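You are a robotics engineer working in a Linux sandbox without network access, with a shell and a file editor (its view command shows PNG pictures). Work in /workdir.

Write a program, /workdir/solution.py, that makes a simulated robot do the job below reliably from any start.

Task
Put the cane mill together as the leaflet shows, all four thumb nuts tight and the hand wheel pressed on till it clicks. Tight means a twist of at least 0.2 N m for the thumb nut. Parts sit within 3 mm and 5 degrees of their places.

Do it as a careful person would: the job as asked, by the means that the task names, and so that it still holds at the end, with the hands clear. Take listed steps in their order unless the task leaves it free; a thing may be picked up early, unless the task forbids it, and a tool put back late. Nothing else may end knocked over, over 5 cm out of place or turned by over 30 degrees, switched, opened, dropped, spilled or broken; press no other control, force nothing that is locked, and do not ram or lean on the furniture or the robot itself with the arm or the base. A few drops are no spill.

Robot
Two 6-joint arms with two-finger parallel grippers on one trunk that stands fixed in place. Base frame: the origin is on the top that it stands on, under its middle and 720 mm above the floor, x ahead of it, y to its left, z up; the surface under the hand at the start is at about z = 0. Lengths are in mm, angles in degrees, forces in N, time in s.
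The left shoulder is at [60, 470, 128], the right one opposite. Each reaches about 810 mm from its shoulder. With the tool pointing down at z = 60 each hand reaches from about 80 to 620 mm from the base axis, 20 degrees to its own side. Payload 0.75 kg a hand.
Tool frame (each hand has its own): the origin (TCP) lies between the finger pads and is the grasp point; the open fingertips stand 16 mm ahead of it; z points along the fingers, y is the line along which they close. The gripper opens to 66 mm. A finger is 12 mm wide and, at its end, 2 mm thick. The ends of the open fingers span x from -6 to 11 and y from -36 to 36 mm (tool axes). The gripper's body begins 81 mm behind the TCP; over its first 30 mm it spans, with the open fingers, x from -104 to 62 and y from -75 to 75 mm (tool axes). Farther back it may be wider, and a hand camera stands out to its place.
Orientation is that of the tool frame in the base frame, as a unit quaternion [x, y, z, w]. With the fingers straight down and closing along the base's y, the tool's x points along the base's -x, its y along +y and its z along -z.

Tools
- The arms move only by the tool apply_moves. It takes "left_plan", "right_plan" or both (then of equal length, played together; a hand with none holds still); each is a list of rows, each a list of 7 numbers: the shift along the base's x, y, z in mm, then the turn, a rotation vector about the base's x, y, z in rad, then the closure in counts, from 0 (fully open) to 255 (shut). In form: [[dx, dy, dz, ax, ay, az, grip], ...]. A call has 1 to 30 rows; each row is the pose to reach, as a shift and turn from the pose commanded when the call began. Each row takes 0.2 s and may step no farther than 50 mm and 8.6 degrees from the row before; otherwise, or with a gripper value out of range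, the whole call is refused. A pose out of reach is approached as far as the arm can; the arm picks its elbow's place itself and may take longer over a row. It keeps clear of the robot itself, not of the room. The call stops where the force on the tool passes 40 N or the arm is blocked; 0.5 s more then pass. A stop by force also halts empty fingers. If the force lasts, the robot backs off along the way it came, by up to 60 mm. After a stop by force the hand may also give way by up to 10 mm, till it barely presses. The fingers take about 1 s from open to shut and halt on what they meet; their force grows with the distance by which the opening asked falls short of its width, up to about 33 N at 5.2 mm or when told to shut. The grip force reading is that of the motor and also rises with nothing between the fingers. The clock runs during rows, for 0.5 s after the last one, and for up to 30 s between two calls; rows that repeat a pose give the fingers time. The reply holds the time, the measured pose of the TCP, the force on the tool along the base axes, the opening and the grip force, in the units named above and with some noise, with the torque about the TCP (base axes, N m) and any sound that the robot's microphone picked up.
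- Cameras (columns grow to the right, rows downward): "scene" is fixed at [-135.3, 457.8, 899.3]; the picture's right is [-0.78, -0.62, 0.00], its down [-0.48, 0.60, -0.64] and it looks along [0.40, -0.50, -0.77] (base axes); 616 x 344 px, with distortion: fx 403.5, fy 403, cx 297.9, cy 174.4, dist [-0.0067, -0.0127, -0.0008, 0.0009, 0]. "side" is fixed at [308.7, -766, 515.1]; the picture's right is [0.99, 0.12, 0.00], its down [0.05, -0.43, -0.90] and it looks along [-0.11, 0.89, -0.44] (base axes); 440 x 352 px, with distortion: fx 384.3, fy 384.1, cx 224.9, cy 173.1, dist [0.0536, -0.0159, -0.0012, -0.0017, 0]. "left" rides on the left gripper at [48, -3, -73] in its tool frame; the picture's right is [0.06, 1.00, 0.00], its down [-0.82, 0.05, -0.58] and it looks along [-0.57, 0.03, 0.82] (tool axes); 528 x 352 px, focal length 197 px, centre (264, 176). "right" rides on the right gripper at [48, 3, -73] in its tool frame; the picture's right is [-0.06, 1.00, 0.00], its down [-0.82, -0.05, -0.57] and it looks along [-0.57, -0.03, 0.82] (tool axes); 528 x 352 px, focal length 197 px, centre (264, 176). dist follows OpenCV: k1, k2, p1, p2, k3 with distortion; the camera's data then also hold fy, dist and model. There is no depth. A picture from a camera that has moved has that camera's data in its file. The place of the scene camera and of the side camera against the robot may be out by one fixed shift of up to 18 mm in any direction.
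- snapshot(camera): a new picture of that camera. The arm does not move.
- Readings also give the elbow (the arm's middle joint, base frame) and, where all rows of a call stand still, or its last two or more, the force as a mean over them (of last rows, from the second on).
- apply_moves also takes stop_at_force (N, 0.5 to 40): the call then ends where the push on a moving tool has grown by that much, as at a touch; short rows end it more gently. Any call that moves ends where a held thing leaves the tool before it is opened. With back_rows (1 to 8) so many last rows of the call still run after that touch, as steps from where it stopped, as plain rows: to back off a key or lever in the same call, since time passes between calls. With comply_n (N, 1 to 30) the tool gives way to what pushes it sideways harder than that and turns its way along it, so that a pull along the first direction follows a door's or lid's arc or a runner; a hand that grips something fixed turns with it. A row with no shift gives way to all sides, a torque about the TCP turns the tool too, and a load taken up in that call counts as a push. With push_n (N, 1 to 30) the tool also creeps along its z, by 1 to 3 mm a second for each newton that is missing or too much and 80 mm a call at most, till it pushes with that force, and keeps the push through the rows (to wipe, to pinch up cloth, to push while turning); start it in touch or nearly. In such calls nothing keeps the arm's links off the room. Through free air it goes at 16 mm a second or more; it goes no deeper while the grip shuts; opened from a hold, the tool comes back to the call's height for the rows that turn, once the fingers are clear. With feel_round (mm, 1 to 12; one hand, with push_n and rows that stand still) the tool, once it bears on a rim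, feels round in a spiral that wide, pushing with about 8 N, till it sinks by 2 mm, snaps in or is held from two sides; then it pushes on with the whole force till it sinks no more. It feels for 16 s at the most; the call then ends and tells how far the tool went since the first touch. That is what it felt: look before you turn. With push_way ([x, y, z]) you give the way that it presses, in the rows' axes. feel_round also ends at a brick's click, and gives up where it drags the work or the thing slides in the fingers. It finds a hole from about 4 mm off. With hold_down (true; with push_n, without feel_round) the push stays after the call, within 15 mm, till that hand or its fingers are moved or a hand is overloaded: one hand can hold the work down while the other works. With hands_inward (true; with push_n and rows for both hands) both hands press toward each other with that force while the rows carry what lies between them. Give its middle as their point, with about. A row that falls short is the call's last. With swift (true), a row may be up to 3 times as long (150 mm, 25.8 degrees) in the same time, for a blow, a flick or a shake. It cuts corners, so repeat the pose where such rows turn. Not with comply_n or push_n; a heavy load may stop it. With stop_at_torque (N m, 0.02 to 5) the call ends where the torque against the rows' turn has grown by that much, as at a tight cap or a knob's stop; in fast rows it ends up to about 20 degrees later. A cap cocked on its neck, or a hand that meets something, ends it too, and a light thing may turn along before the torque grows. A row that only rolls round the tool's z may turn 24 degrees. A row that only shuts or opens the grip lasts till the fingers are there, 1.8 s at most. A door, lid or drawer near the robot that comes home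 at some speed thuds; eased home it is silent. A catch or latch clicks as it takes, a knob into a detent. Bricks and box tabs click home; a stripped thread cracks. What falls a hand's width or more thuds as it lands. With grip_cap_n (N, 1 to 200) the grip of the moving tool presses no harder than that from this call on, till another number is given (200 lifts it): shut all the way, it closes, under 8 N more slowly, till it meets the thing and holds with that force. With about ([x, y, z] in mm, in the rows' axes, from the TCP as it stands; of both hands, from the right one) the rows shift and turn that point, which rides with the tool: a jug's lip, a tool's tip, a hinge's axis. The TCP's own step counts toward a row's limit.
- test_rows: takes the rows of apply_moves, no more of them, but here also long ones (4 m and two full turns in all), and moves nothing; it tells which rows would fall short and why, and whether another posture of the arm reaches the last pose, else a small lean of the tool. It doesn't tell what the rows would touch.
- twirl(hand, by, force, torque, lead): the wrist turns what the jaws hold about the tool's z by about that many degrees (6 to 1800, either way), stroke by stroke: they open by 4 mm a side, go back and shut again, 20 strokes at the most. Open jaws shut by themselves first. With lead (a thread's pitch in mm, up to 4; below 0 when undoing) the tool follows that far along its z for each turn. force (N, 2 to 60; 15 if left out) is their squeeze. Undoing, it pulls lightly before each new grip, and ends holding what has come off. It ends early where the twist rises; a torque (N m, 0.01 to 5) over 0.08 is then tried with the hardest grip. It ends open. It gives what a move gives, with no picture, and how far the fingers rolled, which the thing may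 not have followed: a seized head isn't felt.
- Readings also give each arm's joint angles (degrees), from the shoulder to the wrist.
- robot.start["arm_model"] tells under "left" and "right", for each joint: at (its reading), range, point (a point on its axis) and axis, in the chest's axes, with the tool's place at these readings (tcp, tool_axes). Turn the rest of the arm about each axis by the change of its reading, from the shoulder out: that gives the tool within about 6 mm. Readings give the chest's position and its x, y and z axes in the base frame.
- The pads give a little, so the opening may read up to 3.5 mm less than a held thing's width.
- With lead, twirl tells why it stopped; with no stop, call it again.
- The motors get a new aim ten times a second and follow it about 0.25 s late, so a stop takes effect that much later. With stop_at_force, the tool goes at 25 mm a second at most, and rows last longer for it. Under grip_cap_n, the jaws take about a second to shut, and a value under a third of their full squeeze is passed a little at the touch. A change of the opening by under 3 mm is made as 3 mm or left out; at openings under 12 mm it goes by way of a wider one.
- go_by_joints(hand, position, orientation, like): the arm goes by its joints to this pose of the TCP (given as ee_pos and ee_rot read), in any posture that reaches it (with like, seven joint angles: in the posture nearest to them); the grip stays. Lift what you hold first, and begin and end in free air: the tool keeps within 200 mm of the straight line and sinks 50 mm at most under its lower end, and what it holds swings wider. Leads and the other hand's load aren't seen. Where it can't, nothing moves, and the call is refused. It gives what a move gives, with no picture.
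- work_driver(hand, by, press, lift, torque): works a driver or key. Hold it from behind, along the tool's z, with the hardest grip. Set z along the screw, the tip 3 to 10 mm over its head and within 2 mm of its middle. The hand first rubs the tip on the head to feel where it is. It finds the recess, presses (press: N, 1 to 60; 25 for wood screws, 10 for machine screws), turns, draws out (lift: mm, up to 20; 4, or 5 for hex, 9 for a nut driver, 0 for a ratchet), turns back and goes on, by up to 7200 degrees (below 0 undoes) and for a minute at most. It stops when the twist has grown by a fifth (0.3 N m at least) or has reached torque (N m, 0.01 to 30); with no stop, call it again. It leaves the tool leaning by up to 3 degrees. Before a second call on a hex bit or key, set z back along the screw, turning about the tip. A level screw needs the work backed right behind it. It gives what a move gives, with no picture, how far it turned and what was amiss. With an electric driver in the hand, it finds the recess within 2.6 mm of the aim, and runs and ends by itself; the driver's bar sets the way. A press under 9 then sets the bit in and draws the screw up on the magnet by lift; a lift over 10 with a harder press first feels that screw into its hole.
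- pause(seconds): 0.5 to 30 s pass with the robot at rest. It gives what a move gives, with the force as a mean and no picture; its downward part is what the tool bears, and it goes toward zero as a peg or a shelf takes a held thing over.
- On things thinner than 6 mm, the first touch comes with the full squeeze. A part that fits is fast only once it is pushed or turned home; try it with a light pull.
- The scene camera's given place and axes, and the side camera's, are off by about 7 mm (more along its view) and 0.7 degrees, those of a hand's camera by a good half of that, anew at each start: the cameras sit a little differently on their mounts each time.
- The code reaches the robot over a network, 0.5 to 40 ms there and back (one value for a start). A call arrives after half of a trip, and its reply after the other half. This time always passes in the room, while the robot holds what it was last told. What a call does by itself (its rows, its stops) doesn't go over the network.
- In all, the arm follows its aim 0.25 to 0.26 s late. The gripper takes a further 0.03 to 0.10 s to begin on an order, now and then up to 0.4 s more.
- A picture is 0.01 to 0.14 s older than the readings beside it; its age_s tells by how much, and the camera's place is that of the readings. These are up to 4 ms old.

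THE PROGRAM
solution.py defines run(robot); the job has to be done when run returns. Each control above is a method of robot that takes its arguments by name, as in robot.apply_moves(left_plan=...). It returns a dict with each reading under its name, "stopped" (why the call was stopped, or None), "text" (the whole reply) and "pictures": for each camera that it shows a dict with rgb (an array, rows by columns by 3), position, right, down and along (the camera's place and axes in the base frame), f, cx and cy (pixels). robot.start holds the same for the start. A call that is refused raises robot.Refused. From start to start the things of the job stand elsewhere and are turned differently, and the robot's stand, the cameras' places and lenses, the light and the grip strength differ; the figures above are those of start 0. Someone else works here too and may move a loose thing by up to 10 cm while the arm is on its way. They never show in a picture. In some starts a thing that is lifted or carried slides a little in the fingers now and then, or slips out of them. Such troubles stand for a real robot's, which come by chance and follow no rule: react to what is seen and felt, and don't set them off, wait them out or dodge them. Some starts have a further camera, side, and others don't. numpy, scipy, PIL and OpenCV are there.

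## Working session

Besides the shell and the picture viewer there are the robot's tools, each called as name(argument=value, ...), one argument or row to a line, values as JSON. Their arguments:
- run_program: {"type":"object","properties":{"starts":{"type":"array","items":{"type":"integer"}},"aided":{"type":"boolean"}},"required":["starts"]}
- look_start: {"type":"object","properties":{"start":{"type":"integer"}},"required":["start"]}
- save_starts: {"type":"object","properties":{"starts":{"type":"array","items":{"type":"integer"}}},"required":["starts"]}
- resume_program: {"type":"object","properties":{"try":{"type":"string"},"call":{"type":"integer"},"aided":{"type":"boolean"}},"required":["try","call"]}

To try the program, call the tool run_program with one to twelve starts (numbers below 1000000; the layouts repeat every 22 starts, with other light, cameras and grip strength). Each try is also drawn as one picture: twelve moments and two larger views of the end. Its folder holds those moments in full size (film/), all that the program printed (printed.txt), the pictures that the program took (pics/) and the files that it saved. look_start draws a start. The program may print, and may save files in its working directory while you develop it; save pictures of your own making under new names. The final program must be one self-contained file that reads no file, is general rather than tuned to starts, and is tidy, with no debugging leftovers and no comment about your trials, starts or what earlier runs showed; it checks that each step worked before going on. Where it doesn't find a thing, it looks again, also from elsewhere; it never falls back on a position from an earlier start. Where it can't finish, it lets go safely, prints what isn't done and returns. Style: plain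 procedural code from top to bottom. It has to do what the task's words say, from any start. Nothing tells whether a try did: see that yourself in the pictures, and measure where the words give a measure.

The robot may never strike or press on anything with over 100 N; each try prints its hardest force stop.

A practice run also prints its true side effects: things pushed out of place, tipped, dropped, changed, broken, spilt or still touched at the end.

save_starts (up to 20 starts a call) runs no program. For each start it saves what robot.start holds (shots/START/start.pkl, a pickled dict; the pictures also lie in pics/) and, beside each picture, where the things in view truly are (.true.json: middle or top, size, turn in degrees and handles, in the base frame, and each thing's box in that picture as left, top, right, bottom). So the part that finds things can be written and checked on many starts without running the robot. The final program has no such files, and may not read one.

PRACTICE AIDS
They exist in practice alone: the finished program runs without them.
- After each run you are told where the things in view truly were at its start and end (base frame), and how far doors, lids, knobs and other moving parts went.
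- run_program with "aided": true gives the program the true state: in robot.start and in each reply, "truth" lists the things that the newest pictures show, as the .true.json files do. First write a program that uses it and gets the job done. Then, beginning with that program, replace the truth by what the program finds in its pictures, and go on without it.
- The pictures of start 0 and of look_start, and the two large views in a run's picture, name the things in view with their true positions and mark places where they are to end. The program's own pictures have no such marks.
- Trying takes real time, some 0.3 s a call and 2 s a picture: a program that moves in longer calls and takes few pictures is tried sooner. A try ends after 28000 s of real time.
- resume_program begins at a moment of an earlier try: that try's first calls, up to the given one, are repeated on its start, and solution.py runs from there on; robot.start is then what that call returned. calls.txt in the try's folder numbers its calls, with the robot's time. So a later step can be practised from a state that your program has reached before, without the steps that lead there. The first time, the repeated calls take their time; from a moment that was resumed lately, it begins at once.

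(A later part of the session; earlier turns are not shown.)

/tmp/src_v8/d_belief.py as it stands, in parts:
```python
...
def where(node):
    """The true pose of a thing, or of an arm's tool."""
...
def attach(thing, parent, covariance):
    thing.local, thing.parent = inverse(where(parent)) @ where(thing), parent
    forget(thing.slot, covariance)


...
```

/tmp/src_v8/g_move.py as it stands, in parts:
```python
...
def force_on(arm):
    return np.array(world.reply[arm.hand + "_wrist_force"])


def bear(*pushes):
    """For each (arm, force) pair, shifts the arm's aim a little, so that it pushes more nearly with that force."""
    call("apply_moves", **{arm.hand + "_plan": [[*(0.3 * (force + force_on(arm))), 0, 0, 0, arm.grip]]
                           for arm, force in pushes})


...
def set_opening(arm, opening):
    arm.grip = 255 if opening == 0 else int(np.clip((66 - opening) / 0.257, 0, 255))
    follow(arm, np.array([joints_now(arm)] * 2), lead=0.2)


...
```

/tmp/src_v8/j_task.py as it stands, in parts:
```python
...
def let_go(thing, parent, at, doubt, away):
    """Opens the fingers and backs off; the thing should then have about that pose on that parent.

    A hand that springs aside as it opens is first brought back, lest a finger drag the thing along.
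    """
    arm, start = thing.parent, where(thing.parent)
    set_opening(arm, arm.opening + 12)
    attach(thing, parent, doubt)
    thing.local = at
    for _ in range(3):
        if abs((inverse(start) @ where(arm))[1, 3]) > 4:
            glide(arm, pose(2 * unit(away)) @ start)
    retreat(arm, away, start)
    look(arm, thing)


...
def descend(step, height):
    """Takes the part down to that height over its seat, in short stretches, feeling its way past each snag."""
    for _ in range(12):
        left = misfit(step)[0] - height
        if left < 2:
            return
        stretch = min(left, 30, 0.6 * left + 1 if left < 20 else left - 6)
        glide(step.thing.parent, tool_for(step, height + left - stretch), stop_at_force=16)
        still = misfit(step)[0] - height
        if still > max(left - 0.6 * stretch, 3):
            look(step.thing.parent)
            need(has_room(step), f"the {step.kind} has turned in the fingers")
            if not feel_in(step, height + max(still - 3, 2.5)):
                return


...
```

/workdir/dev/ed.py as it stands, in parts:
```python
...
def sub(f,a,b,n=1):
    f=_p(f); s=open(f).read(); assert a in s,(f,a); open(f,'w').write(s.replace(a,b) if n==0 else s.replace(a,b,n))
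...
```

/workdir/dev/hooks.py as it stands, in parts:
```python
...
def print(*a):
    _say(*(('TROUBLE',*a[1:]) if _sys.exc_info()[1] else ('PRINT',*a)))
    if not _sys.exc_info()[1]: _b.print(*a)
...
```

```bash
cd /workdir; cat src/c_shapes.py | sed -n 1,220p
```

```text
# ---------------------------------------------------------------- shapes
# An edge point is a place, a tangent and a radius: with a radius, it is the flank of a rod
# about that place. A solid is convex. Round things have their axis along z.

def line(a, b, radius=0.0):
    a, b = np.array(a, float), np.array(b, float)
    count = max(2, round(np.linalg.norm(b - a) / 4))
    points = a + (b - a) * (np.arange(count)[:, None] + 0.5) / count
    return np.column_stack([points, np.tile(unit(b - a), (count, 1)), np.full(count, radius)])


def outline(corners):
    return np.vstack([line(a, b) for a, b in zip(corners, np.roll(corners, 1, axis=0))])


def circle(radius, z, x=0, y=0, count=12):
    angle = 2 * np.pi * np.arange(count) / count
    return np.column_stack([x + radius * np.cos(angle), y + radius * np.sin(angle), np.full(count, z)])


def oblong(xs, ys, z):
    (x0, x1), (y0, y1) = [v if isinstance(v, tuple) else (-v, v) for v in (xs, ys)]
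    return np.array([[x0, y0, z], [x1, y0, z], [x1, y1, z], [x0, y1, z]], float)


def ring(radius, z, x=0, y=0):
    points = circle(radius, z, x, y, round(8 + 1.2 * radius))
    return np.column_stack([points, unit(np.cross(Z, points - [x, y, z])), np.zeros(len(points))])


def flanks(radius, z0, z1, x=0, y=0):
    return np.vstack([line((x, y, z0), (x, y, z1), side * radius) for side in (-1, 1)])


def uprights(xs, ys, z0, z1):
    return np.vstack([line(a, b) for a, b in zip(oblong(xs, ys, z0), oblong(xs, ys, z1))])


def notched(x, ys, z):
    return np.vstack([outline(oblong(xs, ys, z)) for xs in ((-x, -NOTCH), (NOTCH, x))])


def prism(bottom, top):
    """The faces of the solid between two loops of corners, and points along its edges."""
    faces = np.unique(ConvexHull(np.vstack([bottom, top])).equations.round(4), axis=0)
    edges = np.vstack([outline(bottom), outline(top)] + [line(a, b) for a, b in zip(bottom, top)])
    return faces, np.vstack([bottom, top, edges[:, :3]])


def box(xs, ys, z0, z1):
    return prism(oblong(xs, ys, z0), oblong(xs, ys, z1))


def rod(radius, z0, z1, x=0, y=0):
    return prism(circle(radius, z0, x, y), circle(radius, z1, x, y))


def tube(inner, outer, z0, z1, every):
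    """The solids of a tube, each so many degrees of it."""
    loops = [place(spin(Z, angle), [[inner, 0, z0], [outer, 0, z0], [outer, 0, z1], [inner, 0, z1]])
             for angle in range(0, 361, every)]
    return [prism(a, b) for a, b in zip(loops, loops[1:])]


def make_shape(solids, edges=(np.zeros((0, 7)),)):
    most, pieces = max(len(faces) for faces, _ in solids), [points for _, points in solids]
    skin = np.vstack(pieces)
    skin = skin[np.unique((skin / 4).round(), axis=0, return_index=True)[1]]
    core = np.vstack([0.7 * points + 0.3 * points.mean(axis=0) for points in pieces])
    low, high = skin.min(axis=0), skin.max(axis=0)
    return SimpleNamespace(faces=np.array([np.resize(faces, (most, 4)) for faces, _ in solids]), pieces=pieces,
                           skin=skin, core=core[np.linspace(0, len(core) - 1, 41).astype(int)], edges=np.vstack(edges),
                           low=low, high=high, middle=(low + high) / 2, radius=np.linalg.norm(high - low) / 2)


BOARD_TOP = 12.0
STUDS = [(x, y) for x in (27, -27) for y in (40, -40)]
BASE_TOP, CHEEK_TOP, STUD_TOP, NOTCH = 19.5, 75.0, 162.0, 6.6


def frame_shape():
    solids = [box(75, 95, 0, BASE_TOP)]
    edges = [outline(oblong(74.8, 94.8, BASE_TOP)), outline(oblong(73.3, 93.6, 1.1))]
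    for ys in ((32.2, 47.6), (-47.6, -32.2)):
        solids.append(box(40, ys, BASE_TOP, CHEEK_TOP))
        edges += [notched(39.8, ys, CHEEK_TOP), uprights(39.8, ys, BASE_TOP, CHEEK_TOP),
                  outline(oblong(39.8, ys, BASE_TOP))]
    for x, y in STUDS:
        solids.append(rod(3.9, CHEEK_TOP, STUD_TOP, x, y))
        edges += [flanks(3.85, CHEEK_TOP, STUD_TOP - 1, x, y), ring(3.1, STUD_TOP, x, y)]
    return make_shape(solids, edges)


def bar_shape(x, y, height, notches):
    edges = [uprights(x, y, 0, height)]
    for z in (0, height):
        edges += [notched(x, y, z) if z in notches else outline(oblong(x, y, z)), ring(4.35, z, -27), ring(4.35, z, 27)]
    for z, side in itertools.product(notches, (-y, y)):
        arc = ring(NOTCH, side, 0, z)[:, [0, 2, 1, 3, 5, 4, 6]]
        edges.append(arc[(arc[:, 2] > 1) & (arc[:, 2] < height - 1)])
    return make_shape([box(x, y, 0, height)], edges)


def pan_shape(*loops):
    edges = []
    for x, y, z in loops:
        edges += [line((6 - x, side * y, z), (x - 6, side * y, z)) for side in (-1, 1)]
        edges += [line((side * x, 6 - y, z), (side * x, y - 6, z)) for side in (-1, 1)]
    walls = [box(xs, 29.8, 0, 23.6) for xs in ((-58, -56.3), (56.3, 58))]
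    walls += [box(58, ys, 0, 23.6) for ys in ((-29.8, -28.2), (28.2, 29.8))]
    return make_shape(walls + [box(58, 29.8, 0, 1.5)], edges)


def roller_shape(*ends):
    pieces = [(18.9, -27.6, 27.6), (5.85, 27.6, 51.2), (5.85, -51.7, -27.6), *ends]
    edges = [flanks(*piece) for piece in pieces] + [ring(21.5, 51.2), ring(21.5, 62.4)]
    edges += [ring(radius, z) for radius, *heights in (pieces[0], *ends) for z in heights]
    edges.append(ring(5.85, -51.7))
    return make_shape([rod(*piece) for piece in pieces + [(21, 51.2, 62.4)]], edges)


def cover_shape():
    edges = [outline(oblong(40.3, 49.6, 3.2)), ring(8.35, 3.2), ring(8.35, 21.3), flanks(8.35, 3.2, 21.3)]
    edges += [ring(4.7, 3.2, x, y) for x, y in STUDS]
    return make_shape([box(40.3, 49.6, 0, 3.2), rod(8.35, 3.2, 21.3)], edges)


def nut_shape():
    edges = [ring(radius, z) for radius, z in ((12.85, 16.3), (12.85, 5.8), (4.1, 16.3), (4.1, 0), (7, 0))]
    edges += [flanks(12.85, 5.8, 16.3), flanks(7, 0, 5.8)]
    return make_shape(tube(4.1, 12.85, 5.8, 16.3, 36) + tube(4.1, 7, 0, 5.8, 60), edges)


def wheel_shape():
    edges = [ring(radius, z) for radius in (44.8, 55.9) for z in (2.4, 13.3)]
    edges += [ring(13.9, 24.7), ring(5.8, 24.7), flanks(13.9, 13, 24.7),
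              flanks(8.3, 21, 56, 0, -50), ring(8.3, 56, 0, -50)]
    solids = tube(44.8, 55.9, 2.4, 13.3, 20)
    for angle in range(-90, 270, 72):
        low, high = [place(spin(Z, angle), oblong((14, 45), 4, z)) for z in (3, 10)]
        solids.append(prism(low, high))
        edges += [line(high[0], high[1]), line(high[2], high[3])]
    return make_shape(solids + [rod(13.9, 0, 24.7), rod(8.3, 13, 58, 0, -50)], edges)


def finger_solids(opening, side):
    tip, knee, root = [oblong(xs, (side * (opening / 2 + inner), side * (opening / 2 + outer)), z)
                       for xs, inner, outer, z in (((-1.6, 8.2), 0, 2.2, 16), ((-24, 23), 5, 27, -45),
                                                   ((-24, 23), 7, 40, -74))]
    return [prism(tip, knee), prism(knee, root)]


@functools.cache
def gripper_shape(opening):
    """The gripper in its tool's axes: rail, camera, bracket, motors and fingers."""
    plate = [np.array([[x, side * y, z] for side in (1, -1) for x, y in ((23.5, 76), (-22, 76), (-44, 15))[::side]])
             for z in (-110, -89)]
    solids = [box((-22, 21), 76, -89, -74), prism(*plate), box((40, 62), 13, -95, -74), box((-112, -60), 23, -136, -95),
              box((-60, -35), 15, -136, -110), box(29, 29, -136, -123), box((-37, 14), 19, -136, -110),
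              box(38, 38, -220, -136)]
    return make_shape(solids + finger_solids(opening, -1) + finger_solids(opening, 1))


def finger_outline(opening):
    """The rail, and the edges of the fingers as their own camera sees them."""
    corners = np.array([[-21.5, 5.5, -39.7], [-1.6, 0.05, 15.8], [8.1, 0.05, 15.8],
                        [8.1, 2.0, 15.8], [15.4, 17.1, -19.7]]) + Y * opening / 2
    edges = [line(*corners[i:i + 2] * [1, side, 1]) for side in (-1, 1) for i in (0, 1, 3)]
    return make_shape([box(22, 53, -108, -81)], edges)


SHAPES = {
    "board": make_shape([box(135, 320, -BOARD_TOP, 0)], [outline(oblong(135, 320, 0))]),
    "frame": frame_shape(),
    "pan": pan_shape((58.2, 29.5, 22.5), (56, 29.2, 0)),
    "short roller": roller_shape(),
    "long roller": roller_shape((8.6, -59.8, -51.7), (5.5, -79.4, -59.8)),
    "block": bar_shape(40, 8.05, 42.3, (0, 42.3)),
    "saddle": bar_shape(39.7, 7.8, 24, (0,)),
    "cover": cover_shape(),
    "nut": nut_shape(),
    "wheel": wheel_shape(),
}
# From close by, the pan also shows the inner edges of its rim and of its floor.
CLOSE_SHAPES = {**SHAPES, "pan": pan_shape((58.2, 30.1, 23.7), (56, 28, 24), (57, 29.5, 0.5), (55.5, 27.5, 2.5))}
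COLOURS = {"frame": "green", "pan": "steel", "short roller": "steel", "long roller": "steel", "block": "nylon",
           "saddle": "brass", "cover": "green", "nut": "brass", "wheel": "red"}


def heights_over(shape, points):
    """How far each point lies outside each face of each solid."""
    return np.moveaxis(shape.faces[..., :3] @ points.T, -1, 0) + shape.faces[..., 3]


def shadowed(shape, at, eye, points, grown=-0.45):
    """Which of the points the shape, grown by that much, hides from the eye."""
    eye, points = place(inverse(at), eye), place(inverse(at), points)
    near = np.linalg.norm(np.cross(unit(points - eye), shape.middle - eye), axis=1) < shape.radius
    first, last = heights_over(shape, eye[None]) - grown, heights_over(shape, points[near]) - grown
    crossing = first / (first - last + 1e-12)
    enters = np.where(last < first, crossing, 0).max(axis=2)
    leaves = np.where(last >= first, crossing, 1).min(axis=2)
    near[near] = (np.maximum(enters, 0) < np.minimum(leaves, 1)).any(axis=1)
    return near


def room_between(a, b, enough=30.0):
    """The free distance between two (shape, pose) pairs, up to enough; below 0 they overlap."""
    for (shape, at), (other, other_at) in ((a, b), (b, a)):
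        points = place(inverse(at) @ other_at, other.skin)
        points = points[((points > shape.low - enough) & (points < shape.high + enough)).all(axis=1)]
        if len(points):
            enough = min(enough, heights_over(shape, points).max(axis=2).min())
    return enough
```

```bash
cd /workdir; cat src/k_nuts.py
```

```text
# ---------------------------------------------------------------- the thumb nuts

NUT_OPENING, NUT_GRIP_HEIGHT, TIGHT = 39.0, 18.5, 0.2


def spindle(arm):
    return np.degrees(joints_now(arm)[5])


def over_nut(arm, step, angle, height=0.0):
    """The tool's pose upright on the nut's axis, with the last joint at that angle."""
    z = np.clip(on_frame(step.thing)[2, 3], COVER_TOP, STUD_TOP) + NUT_GRIP_HEIGHT + height
    tool = where(world.frame) @ shift(*step.seat[:2, 3], z) @ DOWN
    return tool @ spin(Z, angle - np.degrees(joints_at(arm, tool)[5]))


def plan_strokes(step):
    """The hand that best turns the nut, and the widest span of its last joint that has room."""
    arm = min(world.arms.values(), key=lambda arm: strain_along(arm, over_nut(arm, step, 0), 30 * Z))
    others, spans = obstacles(but=step.thing), [[]]
    for angle in range(-150, 151, 10):
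        if np.isfinite(crowding(arm, over_nut(arm, step, angle), 10 * Z, NUT_OPENING, others)):
            spans[-1].append(angle)
        else:
            spans.append([])
    span = max(spans, key=len)
    need(len(span) > 6, "there is no room to turn the nut")
    return arm, span[0], span[-1]


def grip_nut(arm, step, angle):
    """Lifts the open fingers off the cover, turns them to that angle, centres them on the nut and shuts them."""
    glide(arm, over_nut(arm, step, spindle(arm), 4))
    roll(arm, angle - spindle(arm))
    loosen(step.thing, spread([0.5, 0.5, 1.0], 1))
    look(arm, step.thing)
    home_in(arm, over_nut(arm, step, spindle(arm)), 2.0, 2.0, tries=6)
    set_opening(arm, 0)
    need(22 < arm.opening < 28, "the fingers missed the nut")


def twist(arm, steps, enough=np.inf):
    """Turns on in small steps until the wrist bears enough torque. Tells how much it bore, with its own friction."""
    torques = [0.0, 0.0]
    while len(torques) < 2 + steps and min(torques[-2:]) < enough:
        roll(arm, 3)
        torques.append(-np.dot(world.reply[arm.hand + "_moment"], arm.reading[:3, 2]))
    return np.convolve(torques, [0.5, 0.5]).max()


def tighten(step):
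    """Runs the nut down stroke by stroke, then nips it up and measures the twist that it takes."""
    arm, first, last = plan_strokes(step)
    use(arm)
    set_opening(arm, NUT_OPENING)
    travel(arm, over_nut(arm, step, first, 35))
    aim_afresh(arm)
    friction = twist(arm, 4)
    confirm(arm, step.thing)
    home_in(arm, over_nut(arm, step, spindle(arm), 14), 2.5, 2.0, tries=4)
    torque, seated = 0.0, on_frame(step.thing)[2, 3] < COVER_TOP + 2.5
    for count in range(6 + 5400 // (last - first)):
        grip_nut(arm, step, first + (count % 3 * 7 if seated else 0))
        torque = twist(arm, 7, friction + TIGHT + 0.06) - friction if seated else 0.0
        if torque < 0.07:
            angle, low = spindle(arm), on_frame(step.thing)[2, 3] < COVER_TOP + 3.5
            seated = not roll(arm, last - angle, PITCH * (last - angle) / 360, 11 if low else 20, stop_at_torque=0.15)
            step.thing.local = shift(0, 0, -PITCH * (spindle(arm) - angle) / 360) @ step.thing.local
        set_opening(arm, NUT_OPENING)
        if torque > TIGHT + 0.02:
            break
    retreat(arm, 35 * Z)
    look(arm, step.thing)
    need(torque > TIGHT + 0.02, "the nut doesn't get tight")
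    need(on_frame(step.thing)[2, 3] < COVER_TOP + 3.5, "the nut binds before it is down")


# ---------------------------------------------------------------- the hand wheel

GEAR_FACE, ROLLER_PLAY = 62.4, 2.9


def back_roller(arm):
    """Sets the shut fingertips against the gear at the long roller's far end."""
    def behind(distance, angle):
        end = on_frame(LONG_ROLLER.thing)[1, 3] + GEAR_FACE
        tips = where(world.frame) @ shift(0, end + distance, 117) @ spin(X, 90) @ spin(Z, angle)
        return tips @ shift(-PINCH[0], 0, -16)

    away, others = -45 * way_out(WHEEL), obstacles(arm)
    angle = min(range(0, 360, 15), key=lambda angle: strain_along(arm, behind(13, angle), away * [1, 1, 0])
                + crowding(arm, behind(13, angle), away, 0, others))
    set_opening(arm, 40)
    travel(arm, behind(50, angle))
    look(arm, LONG_ROLLER.thing)
    set_opening(arm, 0)
    home_in(arm, behind(15, angle), 3, tries=4)
    home_in(arm, behind(2, angle), 3, tries=4)


def clicked():
    """Whether the wheel was heard to snap home, and not to pop off since."""
    return max(world.heard.rfind("snap"), world.heard.rfind("click")) > world.heard.rfind("pop")


def squeeze_wheel(step):
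    """Slides the wheel onto the long roller and squeezes it ever harder between the two hands until it clicks."""
    arm, other = sorted(world.arms.values(), key=lambda arm: arm is not step.arm)
    enter(step)
    back_roller(other)
    inward, backing = as_read(arm, -way_out(step)), as_read(other, way_out(step))
    still = [[0, 0, 0, 0, 0, 0, 255]] * 8
    call("apply_moves", left_plan=still, right_plan=still, push_n=6, hands_inward=True)
    for force in np.minimum(np.arange(10, 46, 2), 35):
        if not clicked():
            bear((arm, force * inward), (other, force * backing))
    for force in (12, 4, 0):
        bear((arm, force * inward), (other, force * backing))
    retreat(other, -45 * way_out(step))
    need(clicked(), "the wheel doesn't click home")


def centre_roller(step):
    """Pulls the wheel lightly until its roller meets the stop, and pushes it from there nearly to mid play."""
    arm, inward, pulled = step.arm, as_read(step.arm, -way_out(step)), []
    while len(pulled) < 5 or len(pulled) < 20 and pulled[-1] > pulled[-3] + 0.25:
        bear((arm, -(10 if pulled else 6) * inward))
        pulled.append(misfit(step)[0])
    step.thing.local = pose((ROLLER_PLAY - misfit(step)[0]) * way_out(step) @ where(arm)[:3, :3]) @ step.thing.local
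    for _ in range(20):
        pushing = -force_on(arm) @ inward
        if misfit(step)[0] > 1.1 and pushing < 16:
            bear((arm, max(pushing + 2.5, 2) * inward))
    for _ in range(3):
        bear((arm, 0))
    LONG_ROLLER.thing.local = LONG_ROLLER.seat


def fit_wheel(step):
    """Presses the wheel on, or takes hold of it again where it is on, and leaves it and its roller in their places."""
    if step.thing and step.thing.parent is world.frame:
        grasp(step.thing, step, ABOVE, way_out(step))
    elif not step.thing or not step.thing.parent:
        world.heard = ""
    if not clicked():
        fetch(step)
        squeeze_wheel(step)
    centre_roller(step)
    let_go(step.thing, world.frame, on_frame(step.thing), spread([0.6, 2, 0.6], 1.5), 50 * way_out(step))
    look_over(where(step.thing)[:3, 3], 2)
    need(clicked() and -1.8 < misfit(step)[0] < 3, "the wheel doesn't sit right")
```

```bash
cd /workdir; cat src/h_plan.py; cat src/i_find.py
```

```text
# ---------------------------------------------------------------- choosing grips

ABOVE = 50.0
# How far a grip may be varied, as a step of the tool.
LEEWAY = np.r_[1.0, 3.0, 2.0, np.radians([10, 6, 8])]


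def grips_at(points, facings, leans, width, pinch=PINCH):
    """Tool poses in a part's axes that pinch it at the points; the first point and no lean cost least."""
    return [SimpleNamespace(at=pose(point) @ facing @ spin(Y, lean) @ inverse(pose(pinch)), width=width,
                            opening=width + 20, skew=np.eye(4),
                            cost=min(lean / 22, 2, key=abs) ** 2 + np.linalg.norm(np.subtract(point, points[0])) / 25)
            for point, facing, lean in itertools.product(points, facings, leans)]


def skewed(grips, sides=(0, -1, 1)):
    """The grips, also begun wide open and to one side, or tipped sideways; the shutting fingers right the part."""
    return [SimpleNamespace(at=grip.at, width=grip.width, opening=66 if side else grip.width + 15,
                            cost=grip.cost + 5 * abs(side) + 7 * abs(tip),
                            skew=pose(PINCH) @ spin(X, 12 * tip) @ pose(side * (28 - grip.width / 2) * Y - PINCH))
            for grip, side, tip in itertools.product(grips, sides, (0, -1, 1))]


def from_above(every, first=0):
    return [spin(Z, yaw) @ DOWN for yaw in range(first, 360, every)]


def along_bar(z, farthest=20):
    return [(x, 0, z) for x in sorted(range(-farthest, farthest + 1, 10), key=abs)]


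def across_bar(height):
    """Grips on a bar's top and bottom faces, between its notch and its holes."""
    points = [(x, y, height / 2) for x in (15, -15) for y in (3.5, -3.5)]
    return grips_at(points, [spin(X, 90), spin(X, -90)], ALL_ROUND, height)


def round_roller(leans):
    facings = [spin(Z, yaw) @ spin(Y, 90) @ spin(Z, flip) for yaw in range(0, 360, 9) for flip in (0, 180)]
    return grips_at([(0, 0, z) for z in (5, -3, 12, -11)], facings, leans, 37.8, PINCH + 1.5 * Z)


LEANS, STEEP_LEANS, ALL_ROUND = range(-32, 33, 8), range(-56, 57, 8), range(-176, 180, 8)
GRIPS = {
    "pan": [grip for x, y in itertools.product((-57.3, 57.3), (0, -9, 9))
            for grip in grips_at([(x, y, 17.5)], from_above(180, 90), (-5, 0, 5), 1.5)],
    "short roller": round_roller((-20, -10, -5, 0, 5, 10, 20)),
    "block": grips_at(along_bar(31), from_above(180), LEANS, 16),
    "saddle": grips_at(along_bar(16), from_above(180), LEANS, 16),
    "cover": grips_at([(0, 0, 12.5)], from_above(30), LEANS, 16.7),
    "nut": grips_at([(0, 0, 10.5)], from_above(20), LEANS, 25.7),
    "wheel": grips_at([(0, 0, 19)], from_above(18), (0,), 27.8),
}
# Grips that only serve to get a part out of a tight spot, or to right it.
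SPARE_GRIPS = {
    "pan": skewed([grip for x, y in itertools.product((0, -20, 20, -40, 40), (-28.7, 28.7))
                   for grip in grips_at([(x, y, 17.5)], from_above(180), range(-45, 46, 15), 1.5)]
                  + GRIPS["pan"], (0,)),
    "short roller": round_roller((-54, -42, -30, 30, 42, 54)),
    "block": grips_at(along_bar(31, 30) + along_bar(11, 30), from_above(180), ALL_ROUND, 16) + across_bar(42.3),
    "saddle": skewed(grips_at(along_bar(19, 30), from_above(180), STEEP_LEANS, 16))
    + grips_at(along_bar(10, 30), from_above(180), ALL_ROUND, 16) + across_bar(24),
    "cover": skewed(grips_at([(0, 0, 12.5)], from_above(30), STEEP_LEANS, 16.7)),
    "nut": skewed(grips_at([(0, 0, 13)], from_above(12), STEEP_LEANS, 25.7))
    + grips_at([(0, 0, 9)], from_above(12), ALL_ROUND, 25.7, PINCH + 2.5 * Z),
    "wheel": grips_at([(0, 0, 19)], from_above(18), STEEP_LEANS, 27.8),
}
GRIPS["long roller"], SPARE_GRIPS["long roller"] = GRIPS["short roller"], SPARE_GRIPS["short roller"]
# The ways in which a part that has fallen over can be stood on the way to righting it.
ON_END = {kind: turned([0], (90, -90), range(0, 360, 30)) for kind in ("block", "saddle")}
ON_END["nut"] = [way @ spin(Z, angle) for way in turned([90], [0], range(0, 360, 30)) for angle in range(0, 360, 36)]


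def strain_along(arm, tools, away):
    """The strain of reaching each of the tool poses from that far away."""
    tilt = np.degrees(np.arccos(np.clip(-tools[..., 2, 2], -1, 1))) if away[2] > 1 else 0
    return sum(strain(arm.hand, joints_at(arm, at)) for at in (tools, pose(away) @ tools)) / 2 + (tilt / 30) ** 2


def clearances(arm, tool, away, opening, others):
    """How close the arm comes to each of the others on that way to a pose, up to 12 mm."""
    free = np.full(len(others), 12.0)
    for share in (0, 0.2, 0.5, 1):
        if free.min() > -2:
            bodies = arm_bodies(arm, joints_at(arm, pose(share * away) @ tool), opening)
            free = np.minimum(free, rooms(bodies, others, 12))
    return free


def crowding(arm, tool, away, opening, others):
    """A cost for small clearances; infinite if the arm would touch."""
    free = clearances(arm, tool, away, opening, others)
    return np.inf if free.min() < 1 else ((12 - free) ** 2).sum() / 30


def taking(arm, thing, start, grip, others):
    """As crowding, for coming down to the thing; it must also have room to follow the shutting fingers."""
    tool = start @ grip.at @ grip.skew
    dragged = shift(0, 0, 8) @ tool @ inverse(grip.at)
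    if abs(grip.skew[1, 3]) > 5 and rooms([(thing.shape, dragged)], others, 1).min() < 0:
        return np.inf
    return crowding(arm, tool, ABOVE * Z, grip.opening, others + [(thing.shape, start)])


def lifting_costs(starts, grips):
    """The cost of each hand, grip and start, before obstacles are counted."""
    tools = np.array(starts) @ np.array([grip.at @ grip.skew for grip in grips])[:, None]
    strains = np.array([strain_along(arm, tools, ABOVE * Z) for arm in world.arms.values()])
    return strains + [[grip.cost] for grip in grips]


def placing_costs(goals, grips, away):
    """The same for each hand, grip and goal."""
    tools = np.array(goals) @ np.array([grip.at for grip in grips])[:, None]
    return np.array([strain_along(arm, tools, away) for arm in world.arms.values()])


def cheapest(costs):
    """The indices of the finite costs, the lowest first."""
    return zip(*np.unravel_index(np.argsort(costs, axis=None)[:np.isfinite(costs).sum()], costs.shape))


def plan_carry(thing, start, goals, grips, away):
    """The best hand, grip and goal for taking the thing from start to a goal, or None."""
    costs, others = lifting_costs([start], grips) + placing_costs(goals, grips, away), obstacles(but=thing)
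    best, lifting = None, {}
    for count, (hand, which, goal) in enumerate(cheapest(costs)):
        arm, grip, cost = world.arms[HANDS[hand]], grips[which], costs[hand, which, goal]
        if count > (150 if best else 1500) or best and cost >= best.cost - 0.3:
            break
        if (hand, which) not in lifting:
            lifting[hand, which] = taking(arm, thing, start, grip, others)
        cost += lifting[hand, which]
        if cost < (best.cost if best else np.inf):
            cost += crowding(arm, goals[goal] @ grip.at, away, grip.width + 6, others)
        if cost < (best.cost if best else np.inf):
            best = SimpleNamespace(arm=arm, grip=grip, goal=goals[goal], cost=cost)
    return best


def with_room(grips, costs, crowded):
    """The cheapest few of the grips that aren't too crowded."""
    found = {}
    for hand, which, spot in itertools.islice(cheapest(costs), 6000):
        arm, grip = world.arms[HANDS[hand]], grips[which]
        if len(found) < 120 and which not in found and np.isfinite(crowded(arm, grip, spot)):
            found[which] = grip
    return list(found.values())


def tight_grips(thing, grips, others):
    """For a thing in a tight spot: the grips that come nearest to having room, varied over and over to gain more."""
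    start, others = where(thing), others + [(thing.shape, where(thing))]

    def tried(arm, grip, step):
        skew = pose(PINCH) @ nudge(np.eye(4), step) @ pose(-PINCH) @ grip.skew
        tool, free = start @ grip.at @ skew, -np.inf
        if np.isfinite(strain_along(arm, tool, ABOVE * Z)) and apart(skew, np.eye(4))[1] < 18:
            free = clearances(arm, tool, ABOVE * Z, grip.opening, others).min()
        return SimpleNamespace(arm=arm, grip=grip, step=step, skew=skew, free=free)

    pairs = world.chance.permutation(list(cheapest(lifting_costs([start], grips))))[:1500]
    tries = [tried(world.arms[HANDS[hand]], grips[which], np.zeros(6)) for hand, which, _ in pairs]
    for most in (60, 40, 25, 15, 10, 8, 8, 8, 8, 8, 8):
        tries = sorted(tries, key=lambda one: -one.free)[:most]
        tries += [tried(one.arm, one.grip, np.clip(one.step + world.chance.normal(0, LEEWAY / 3), -LEEWAY, LEEWAY))
                  for one in tries for _ in range(150 // most)]
    return [SimpleNamespace(**{**vars(one.grip), "skew": one.skew})
            for one in sorted(tries, key=lambda one: -one.free)[:20] if one.free > 1]


def downward(grips, *pose_lists):
    """The grips in which the fingers point fairly well down at some pose of each list."""
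    ups = [np.array(poses)[:, 2, :3] for poses in pose_lists]
    return [grip for grip in grips if all((up @ grip.at[:3, 2]).min() < -0.5 for up in ups)]


def free_spots(thing, ways, most):
    """Poses on the board, turned in one of these ways, that have room around them."""
    board, others, ways = where(world.board), obstacles(but=thing), [on_floor(thing.shape, way) for way in ways]
    spots = [board @ shift(x, y, 0) for x in range(-90, 91, 20) for y in range(-240, 241, 20)
             if abs(y) > 100 or x < -30]
    spots = world.chance.permutation([spot @ way for spot in spots for way in ways])
    return list(itertools.islice((spot for spot in spots
                                  if rooms([(thing.shape, shift(0, 0, 8) @ spot)], others, 7.5).min() > 7), most))


def plan_stopover(thing, spots, goals, grips, away):
    """A plan for putting the thing down at a spot from which one of the grips can take it to a goal, or None."""
    start, others = where(thing), obstacles(but=thing)
    usable = spots and downward(GRIPS[thing.kind] + SPARE_GRIPS[thing.kind], [start], spots)
    firsts = usable and with_room(usable, lifting_costs([start], usable),
                                  lambda arm, grip, _: taking(arm, thing, start, grip, others))
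    if usable and len(firsts) < 15:
        firsts += tight_grips(thing, usable, others)
    seconds = firsts and with_room(grips, placing_costs(goals, grips, away), lambda arm, grip, goal: crowding(
        arm, goals[goal] @ grip.at, away, grip.width + 6, others))
    if not seconds:
        return None
    thither = lifting_costs([start], firsts) + placing_costs(spots, firsts, ABOVE * Z)
    onward = lifting_costs(spots, seconds) + placing_costs(goals, seconds, away).min(axis=2, keepdims=True)
    costs = thither.min(axis=(0, 1)) + onward.min(axis=(0, 1)) + [apart(spot, start)[0] / 400 for spot in spots]
    best = None
    for count, (index,) in enumerate(cheapest(costs)):
        if best and (count > 25 or costs[index] >= best.cost - 1):
            break
        first = plan_carry(thing, start, [spots[index]], firsts, ABOVE * Z)
        second = first and plan_carry(thing, spots[index], goals, seconds, away)
        if second and (best is None or first.cost + second.cost < best.cost):
            best, first.cost = first, first.cost + second.cost
    return best


def plan_shifting(thing, goals, away):
    """A plan for putting the thing down upright at a better spot; failing that, on end, to be righted from there."""
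    spots = free_spots(thing, [spin(Z, yaw) @ LAID[thing.kind][0] for yaw in range(0, 360, 45)], 500)
    plan = plan_stopover(thing, spots, goals, GRIPS[thing.kind], away)
    if plan is None and spots and thing.kind in ON_END:
        grips = downward(SPARE_GRIPS[thing.kind], ON_END[thing.kind], spots)
        plan = plan_stopover(thing, free_spots(thing, ON_END[thing.kind], 500), spots[:60], grips, ABOVE * Z)
    return plan
# ---------------------------------------------------------------- finding the parts

KIT = ("wheel", "cover", "saddle", "saddle", "nut", "nut", "nut", "nut", "pan", "short roller", "short roller",
       "block", "block")
VIEWPOINTS = ((200, 170, 230, -65, 10), (290, 170, 210, -120, 5), (230, 270, 140, -85, 0),
              (185, 240, 150, 0, -14), (210, 190, 150, 80, -5), (190, 90, 225, -15, -14), (200, 190, 190, -165, 0))


def viewpoint(arm, x, y, z, yaw, pitch):
    side = SIDE[arm.hand]
    return shift(x, side * y, z) @ spin(Z, side * yaw) @ spin(Y, -pitch) @ DOWN


def find_frame(arm, view):
    found = search("frame", [view], [], doubt=spread([8, 8, 10], [3, 3, 7]))
    if found:
        world.frame = add_thing("frame", settled("frame", found.at), resting_doubt("frame", 30, 10))
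        fuse(arm, world.frame, found.match)
        world.board = add_thing("board", where(world.frame) @ shift(-45, 0, 0), spread([8, 8, 0.05], [0.02, 0.02, 1.5]))


def look_around(scatter):
    """Each free hand looks over its half of the board, from the viewpoints or scattered about them."""
    for arm in free_arms():
        use(arm)
        set_opening(arm, 66)
        for spot in VIEWPOINTS:
            tool = viewpoint(arm, *(spot + scatter * world.chance.uniform([-25, -10, 0, -30, -5], [10, 40, 25, 30, 5])))
            if np.isfinite(strain(arm.hand, joints_at(arm, tool)) + crowding(arm, tool, Z, 66, obstacles(arm))):
                travel(arm, tool)
                view = look(arm)
                if world.frame is None:
                    find_frame(arm, view)


def look_over(point, count, *sought):
    """Looks down at a point from that many sides, or until the sought things are seen."""
    tools = np.array([grip.at for height in (130, 180, 230)
                      for grip in grips_at([point], from_above(30), range(-45, 46, 15), 66, (0, 0, height))])
    arms, others = free_arms(), obstacles()
    distances = np.linalg.norm(tools[:, :3, 3] - point, axis=1)
    costs = np.array([strain_along(arm, tools, 10 * Z) for arm in arms]) + distances / 50
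    while count and np.isfinite(costs.min()):
        hand, index = np.unravel_index(costs.argmin(), costs.shape)
        costs[hand, index] = np.inf
        if crowding(arms[hand], tools[index], 10 * Z, 66, others) == 0:
            use(arms[hand])
            travel(arms[hand], tools[index])
            set_opening(arms[hand], 66)
            look(arms[hand], *(thing for thing in world.things if thing.parent is None))
            alike = np.maximum(tools[:, :3, 0] @ tools[index, :3, 0], 0)
            costs += 3 * alike + 2 * (np.arange(len(arms)) != hand)[:, None]
            count = 0 if sought and all(thing.seen for thing in sought) else count - 1


def fresh(views):
    """The views, with their places worked out from what is now known of the arms."""
    for view in views:
        view.at = true_chain(view.arm, view.joints)[0] @ view.arm.mount
    return views


def locate(kind):
    """The resting pose of a thing of this kind that isn't known yet. Looks again until it shows."""
    for scatter in (0.5, 1, 1, None):
        found = search(kind, fresh(world.views), world.things) or search(kind, world.views, world.things, 20)
        if found:
            return settled(kind, found.at)
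        need(scatter, f"the {kind} is nowhere to be seen")
        look_around(scatter)


def search_anyhow(kind):
    """As search, in all recent views and for a thing that may have fallen; others may have been knocked aside."""
    views, known = fresh(world.views), [thing for thing in known_things() if thing.parent or thing.seen is not False]
    laid = search(kind, views, known, 12)
    fallen = None if laid and laid.quality > 0.78 else search(kind, views, known, 10, fallen=True)
    return fallen if not laid or fallen and fallen.quality > laid.quality + 0.03 else laid


def seek(kind, point):
    """The pose of a thing that isn't known, seen from close by. Begins at the point, and looks farther if need be."""
    for scatter in (0, 0.5, 1, 1):
        world.views = []
        look_over(point * [1, 1, 0] + BOARD_TOP * Z, 3)
        found = search_anyhow(kind)
        if found and np.linalg.norm((found.at[:3, 3] - point)[:2]) < 80:
            return found.at
        if not found:
            look_around(scatter)
            found = search_anyhow(kind)
        point = found.at[:3, 3] if found else point
    raise RuntimeError(f"the {kind} is nowhere to be seen")


def find_again(thing):
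    """Finds a thing that has slipped or been moved, however it lies."""
    thing.parent, thing.local = None, settled(thing.kind, where(thing))
    at = seek(thing.kind, thing.local[:3, 3])
    flat = settled(thing.kind, at)
    rests = "roller" not in thing.kind and (np.array(apart(at, flat)) < [5, 35 / np.sqrt(thing.shape.radius)]).all()
    thing.local, thing.lost = flat if rests else at, False
    forget(thing.slot, resting_doubt(thing.kind, 3, 3) if rests else spread(3, 3))
    if thing.kind == "short roller":
        tell_rollers_apart(0.25)


def tell_rollers_apart(margin):
    """Of two loose rollers, the long one is the one with more steel beyond its short end."""
    rollers = {thing.kind: thing for thing in world.things if "roller" in thing.kind and thing.parent is None}
    steel, stub = [view.colours["steel"] for view in world.views], np.outer(range(-76, -55, 2), Z)
    shown = {kind: painted(world.views, steel, place(where(roller), stub)).mean() for kind, roller in rollers.items()}
    if len(rollers) == 2 and shown["short roller"] > shown["long roller"] + margin:
        short, long = rollers["short roller"], rollers["long roller"]
        short.local, short.slot, long.local, long.slot = long.local, long.slot, short.local, short.slot


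def survey():
    """Finds the frame and the parts that aren't known yet."""
    for scatter in (0, 1, 1):
        if world.frame is None:
            look_around(scatter)
    need(world.frame, "the frame is nowhere to be seen")
    for kind in KIT[len(world.things) - 2:]:
        add_thing(kind, locate(kind), resting_doubt(kind, 2, 2))
    rollers = [thing for thing in world.things if thing.kind == "short roller"]
    rollers[0].kind, rollers[0].shape = "long roller", SHAPES["long roller"]
    tell_rollers_apart(0)
    for roller in rollers:
        world.fixtures.append((CRADLE, pose([*where(roller)[:2, 3], BOARD_TOP], where(world.board)[:3, :3])))
```

```bash
cd /workdir; cat dev/tr.py | head -50; sed -n 1,12p runs/056_start114/trace.txt | cut -c1-250
```

```text
# tr.py run [from to [level]] : level 0 events, 1 +looks, 2 all
import sys,re
run=sys.argv[1]; a=sys.argv[2:]+[None]*3; lo,hi,lv=int(a[0] or 0),int(a[1] or 99999),int(a[2] or 0)
for l in open(f'/workdir/runs/{run}/trace.txt'):
    l=l.rstrip(); m=re.match(r' *(\d+) +(\d+)s (.*)',l)
    if m:
        if not lo<=int(m[1])<=hi: continue
        b=m[3]
        if b.startswith('    ') and lv<2 and '!' not in b: continue
        if b.startswith(('LOOK','SEARCH')) and lv<1: continue
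        l=m[1]+(' '+m[2]+'s' if b.startswith(('STEP','END')) else '')+' '+b
    elif hi<9999: continue
    print(re.sub(r'\[ ','[',re.sub(r' +',' ',l)).replace('. ',' ').replace('.]',']').replace('-0 ','0 ')[:330])
   1    1s      l 5 [-118.3    1.9   13.8] F [ 4 -4  3] w 65.9  [240.6 221.2 252.6]   
   2    1s      r 4 [-99.6  -1.4   2.4] F [5 8 4] w 65.9  [ 239.6 -106.7  262.3]   
   3    2s      l 9 [-29.8 158.9 -23.4] F [ 3 -2  2] w 65.9  [206.5 380.9 233.8]   
   3    2s    TRAVEL [1] 0.8s
   4    2s     go_by l 1 [0. 0. 0.] F [0 1 3] w 65.9  [205.7 381.  233.2]   
   5    3s      r 14 [ -29.4 -272.9  -35.8] F [2 3 4] w 65.9  [ 207.1 -380.4  237.5]   
   5    3s    TRAVEL [1] 0.9s
   6    3s     go_by r 1 [0. 0. 0.] F [1 0 2] w 65.9  [ 206.7 -380.5  237.2]   
   7    4s      l 1 [-0.  0.  0.] F [0 0 2] w 65.9  [205.5 381.4 232.3]   
   8    5s      l 14 [  -5.9 -214.1   -1.5] F [-2  4 -3] w 65.9  [199.3 172.2 225.2]   
   8    5s    TRAVEL [1] 1.2s
   9    6s LOOK l  
```

```bash
cd /workdir; cat > dev/t50.py <<'E'
# force just before each opening that precedes a LET_GO
import re,glob,collections,numpy as np
out=collections.defaultdict(list)
for f in sorted(glob.glob('/workdir/runs/04[7-9]_*/trace.txt')+glob.glob('/workdir/runs/05*_*/trace.txt')):
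    calls=[]
    for l in open(f):
        m=re.match(r' *(\d+) +(\d+)s +(\w+ )?([lr]) (\d+) \[.*?\] F \[(.*?)\] w ([\d.]+)',l)
        if m: calls.append((int(m[1]),m[4],np.array(m[6].split(),float),float(m[7])))
        m=re.match(r' *(\d+) +(\d+)s +LET_GO \S+ (\w+)',l)
        if m:
            i=len(calls)-1
            while i>0 and not (calls[i][3]>calls[i-1][3]+5 and calls[i][1]==calls[i-1][1]): i-=1
            out[m[3]].append((round(np.linalg.norm(calls[i-1][2])),f.split('/')[-2],calls[i][0]))
for k,v in out.items():
    v.sort(reverse=True); print(k,len(v),'median',v[len(v)//2][0],v[:5])
E
python3 dev/t50.py
```

```text
pan 51 median 9 [(28, '049_start89', 158), (16, '056_start113', 75), (16, '053_start111', 79), (14, '049_start80', 73), (14, '048_start73', 76)]
short 50 median 8 [(15, '056_start117', 118), (14, '056_start119', 119), (14, '051_start95', 115), (14, '048_start73', 118), (14, '047_start66', 110)]
block 118 median 5 [(19, '056_start113', 172), (17, '051_start100', 144), (14, '051_start94', 146), (13, '056_start116', 143), (13, '049_start85', 217)]
long 49 median 10 [(17, '056_start117', 293), (15, '048_start73', 259), (15, '047_start63', 275), (14, '051_start100', 219), (14, '049_start85', 260)]
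saddle 139 median 6 [(21, '051_start102', 355), (20, '047_start58', 239), (17, '051_start102', 246), (17, '048_start71', 291), (17, '047_start61', 322)]
cover 48 median 13 [(20, '056_start119', 394), (18, '048_start71', 399), (16, '051_start102', 386), (16, '049_start88', 342), (16, '048_start75', 381)]
nut 194 median 5 [(19, '049_start89', 722), (17, '048_start70', 793), (17, '047_start62', 396), (15, '047_start57', 389), (14, '048_start71', 429)]
wheel 62 median 2 [(5, '049_start91', 1056), (4, '056_start111', 1030), (4, '051_start102', 1140), (3, '056_start119', 1163), (3, '056_start104', 1077)]
```

```bash
cd /workdir/dev; cat > /tmp/e.py <<'E'
import sys; sys.path.insert(0,'/workdir/dev')
from ed import *
sub('j_task.py','''    """Opens the fingers and backs off; the thing should then have about that pose on that parent.

    A hand that springs aside as it opens is first brought back, lest a finger drag the thing along.
    """
    arm, start = thing.parent, where(thing.parent)
    set_opening(arm, arm.opening + 12)
    attach(thing, parent, doubt)
    thing.local = at
''','''    """Eases off, opens the fingers and backs away; the thing should then have about that pose on that parent.

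    A hand that springs aside as it opens is first brought back, lest a finger drag the thing along.
    """
    arm, start = thing.parent, where(thing.parent)
    for _ in range(3):
        if np.linalg.norm(force_on(arm)) > 18:
            bear((arm, 0))
    attach(thing, parent, doubt)
    thing.local = at
    set_opening(arm, arm.opening + 12)
''')
sub('j_task.py','''        if left < 2:
            return
        stretch''','''        if left < (3.5 if force_on(step.thing.parent)[2] > 12 else 2):
            return
        stretch''')
E
python3 /tmp/e.py; cat ed.py; grep -n "def attach" -A22 ../src/d_belief.py; cat hooks.py | head -120
```

```text
def _p(f): return f if '/' in f else '/workdir/src/'+(f if f.endswith('.py') else f+'.py')
def sub(f,a,b,n=1):
    f=_p(f); s=open(f).read(); assert a in s,(f,a); open(f,'w').write(s.replace(a,b) if n==0 else s.replace(a,b,n))
def between(f,a,b,new):
    f=_p(f); s=open(f).read(); i=s.index(a); j=s.index(b,i) if b else len(s); open(f,'w').write(s[:i]+new+s[j:])
114:def attach(thing, parent, covariance):
115-    thing.local, thing.parent = inverse(where(parent)) @ where(thing), parent
116-    forget(thing.slot, covariance)
117-
118-
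119-def lever(point, pivot, axes=np.eye(3)):
120-    """Carries a step about the pivot, given in these axes, over to the point."""
121-    return np.block([[axes, np.cross(axes.T, point - pivot).T], [np.zeros((3, 3)), axes]])
122-
123-
124-def square_in_grip(thing, mm, degrees):
125-    """The pads hold a thing square and midway between them; it may slide and turn along them by about so much."""
126-    ideal = inverse(thing.grip.at)
127-    free = lever(ideal[:3, 3], PINCH)[:, [0, 2, 3, 4]] * [mm, mm, thing.grip.skew[1, 2], np.radians(degrees)]
128-    if thing.kind not in ("pan", "block", "saddle"):
129-        free = np.column_stack([free, np.r_[0, 0, 0, np.radians(degrees) * ideal[:3, 2]]])
130-    weights = np.array([1, 1, 1, 30, 30, 30])
131-    step = free @ np.linalg.lstsq(free * weights[:, None], gap(ideal, thing.local) * weights, rcond=None)[0]
132-    thing.local = nudge(ideal, step)
133-    tilt = lever(thing.local[:3, 3], PINCH)
134-    forget(thing.slot, free @ free.T + tilt @ spread(0.4, [0.3, 0.3, 0.7]) @ tilt.T)
135-
136-
import pickle as _pickle, time as _time, sys as _sys, os as _os
np.set_printoptions(precision=1, suppress=True, linewidth=200)
_N=[0]; _T0=_time.time(); _OUT=open('trace.txt','w'); _LOOKS=open('looks.pkl','wb')
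import builtins as _b
def _say(*a): _b.print(f'{_N[0]:4d} {_time.time()-_T0:4.0f}s',*a,file=_OUT,flush=True)
def _rel(t):
    T=inverse(where(world.frame))@where(t)
    if t.kind in('nut','wheel') or 'roller' in t.kind: return f'{T[:3,3]} ax{np.degrees(T[:3,2])}'
    return f'{T[:3,3]} t{np.degrees(T[:2,2])} y{(np.degrees(np.arctan2(T[1,0],T[0,0]))+90)%180-90:.1f}'
def _held():
    return ' '.join(f'{t.kind[:2]}{_rel(t)}' for t in world.things if is_arm(t.parent))
class _Log:
    def __init__(s,robot): s._r=robot; s.start=robot.start; s.Refused=robot.Refused
    def __getattr__(s,name):
        def call(**kw):
            r=getattr(s._r,name)(**kw)
            if name!='test_rows': _N[0]+=1
            s.last=r; return r
        return call
_KEYS=('clock','left','right','chest','stops so far')
_take=take_readings; _cur=[None]
def take_readings(r):
    _take(r); name,kw=_cur[0]; hs=[h for h in HANDS if h+'_plan' in kw or kw.get('hand')==h]
    opts={k:v for k,v in kw.items() if not k.endswith('_plan') and k not in('push_way','position','like','orientation','hand')}
    notes=[l for l in r['text'].split('\n') if (not l.startswith(_KEYS) or 'reach' in l) and l!=r['stopped']]
    st=(r['stopped'] or '').split(';')[0].replace('the force on the tool changed by as much as was asked','TOUCH').replace('the torque grew by the amount asked','grew').replace(' (the readings are from after the stop)','').replace('stopped in ','')
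    for h in hs or HANDS[:1]:
        rows=kw.get(h+'_plan',[[0]*7]); a=world.arms[h]
        _say('   ',name[:5] if name!='apply_moves' else '',h[0],len(rows),np.array(rows[-1][:3],float),'F',np.round(r[h+'_wrist_force']).astype(int),'w',a.opening,' '.join(f'{k[:7]}={v}' for k,v in opts.items()),_held() or where(a)[:3,3],'!' if (st and 'grew' not in st) or notes else '',st,' | '.join(notes))
_call=call
def call(name,**kw):
    _cur[0]=(name,kw); return _call(name,**kw)
_mv=make_view
def make_view(arm,picture):
    v=_mv(arm,picture); v.rgb=np.asarray(picture['rgb']); return v
def _keep(name):
    f=globals()[name]
    def g(view,arm,thing):
        thing.match=f(view,arm,thing); return thing.match
    globals()[name]=g
_keep('sight'); _keep('sight_shifted')
_look=look
def look(arm,*a,**k):
    v=_look(arm,*a,**k)
    _pickle.dump((_N[0],arm.hand,v.at,v.focal,v.centre,[(t.kind,where(t),t.seen) for t in world.things],where(arm),arm.opening,cv2.imencode('.png',v.rgb)[1]),_LOOKS); _LOOKS.flush()
    _say('LOOK',arm.hand[0],' '.join(f"{t.kind[:2]}{'+' if t.seen else '-'}{t.match.quality*100:.0f}{'*' if t.parent is arm else ''}" for t in world.things if t.seen is not None),_held())
    return v
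def _wrap(name,show=lambda r,a:''):
    if name not in globals(): return
    f=globals()[name]
    def g(*a,**k):
        t=_time.time(); r=f(*a,**k); _say(name.upper(),f'{_time.time()-t:.1f}s',show(r,a)); return r
    globals()[name]=g
def _plan(p,a): return p and f"{p.arm.hand} cost {p.cost:.1f} grip {p.grip.cost:.1f} skew {p.grip.skew[1,3]:.0f},{p.grip.skew[1,2]*57:.0f} z{(p.goal@p.grip.at)[:3,2]*57.3} goal {p.goal[:3,3]}"
_wrap('plan_shifting',_plan)
_wrap('search',lambda r,a:f'{a[0]} '+(f'{r.quality:.2f} {r.at[:3,3]} {r.at[:3,2]}' if r else 'none'))
_wrap('pick_up',lambda r,a:f'{r} {a[0].kind} {_plan(a[1],0)} slip {gap(inverse(a[1].grip.at),a[0].local)*[1,1,1,57.3,57.3,57.3]}')
_wrap('let_go',lambda r,a:f'{a[0].kind} {a[0].seen} {_rel(a[0])} frame {where(world.frame)[:3,3]}')
_wrap('twist',lambda r,a:'%.2f'%r)
_wrap('plan_strokes',lambda r,a:f'{r[0].hand} {r[1:]}')
_wrap('found_on_way_in',lambda r,a:f'{r} {_rel(a[0].thing)}')
_wrap('find_again',lambda r,a:f'{a[0].kind} {where(a[0])[:3,3]} {_rel(a[0])}')
_ALL=[PAN,SHORT_ROLLER,*BLOCKS,LONG_ROLLER,*SADDLES,COVER,*NUTS,WHEEL]; _NJOB=len(JOB)
def _checkpoint():
    keep={k:v for k,v in vars(world).items() if k not in('robot','views','reply')}
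    for t in world.things: t.match=None
    _pickle.dump((keep,[{k:v for k,v in vars(s).items() if k in('thing','seat','arm','grip','clicked')} for s in _ALL],_N[0],_NJOB-len(JOB)),open(f'cp{_N[0]}.pkl','wb'))
_carry_out=carry_out
def carry_out(action,step):
    _checkpoint(); _say('STEP',action.__name__,step.name)
    if globals().get('_STOP')==step.name: raise SystemExit
    r=_carry_out(action,step)
    if action.__name__!='fit' and step.thing: _say('DONE',_rel(step.thing))
    return r
_recover=recover
def print(*a):
    _say(*(('TROUBLE',*a[1:]) if _sys.exc_info()[1] else ('PRINT',*a)))
    if not _sys.exc_info()[1]: _b.print(*a)
_run=run
def run(robot):
    robot=_Log(robot)
    try:
        if globals().get('_RESUME'):
            _cands=[_pickle.load(open(f,'rb')) for f in _RESUME]
            keep,steps,_N[0],*done=min(_cands,key=lambda c:sum(np.linalg.norm(c[0]['arms'][h].reading[:3,3]-robot.start[h+'_ee_pos']) for h in HANDS)); vars(world).update(keep); world.robot=robot; world.reply=robot.start
            for s,t in zip(_ALL,steps): vars(s).update(t if done else {'thing':t})
            for s in _ALL:
                for o in (s,s.thing):
                    if hasattr(o,'grip') and o.grip and not hasattr(o.grip,'skew'): o.grip.skew=np.eye(4); o.grip.opening=o.grip.width+20
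            world.heard=getattr(world,'heard','')
            del JOB[:done[0] if done else sum(t is not None for t in steps)]
            for t in world.things: t.shape=CLOSE_SHAPES[t.kind]; t.lost=False
            for a in world.arms.values():
                if np.linalg.norm(a.reading[:3,3]-robot.start[a.hand+'_ee_pos'])>1:
                    _take(robot.start); a.grip=int(np.clip((66-a.opening)/0.257,0,255)); aim_afresh(a)
            assemble()
            for a in world.arms.values(): park(a)
        else: _run(robot)
        _checkpoint()
    except SystemExit: pass
    except Exception:
        import traceback; e=_sys.exc_info(); _say('ERROR',repr(e[1]),[f'{f.name}:{f.lineno}' for f in traceback.extract_tb(e[2]) if f.name!='g'])
    _say('END')
_detours=detours; _travel=travel; _DT=[]
def detours(*a):
    _DT.append(0)
    for c in _detours(*a):
        _DT[-1]+=1; yield c
def travel(arm,goal):
    _DT.clear(); t=_time.time()
    try: return _travel(arm,goal)
    finally: _say('   TRAVEL',_DT,f'{_time.time()-t:.1f}s')
_wrap('tight_grips',lambda r,a:f'{len(r)}')
```

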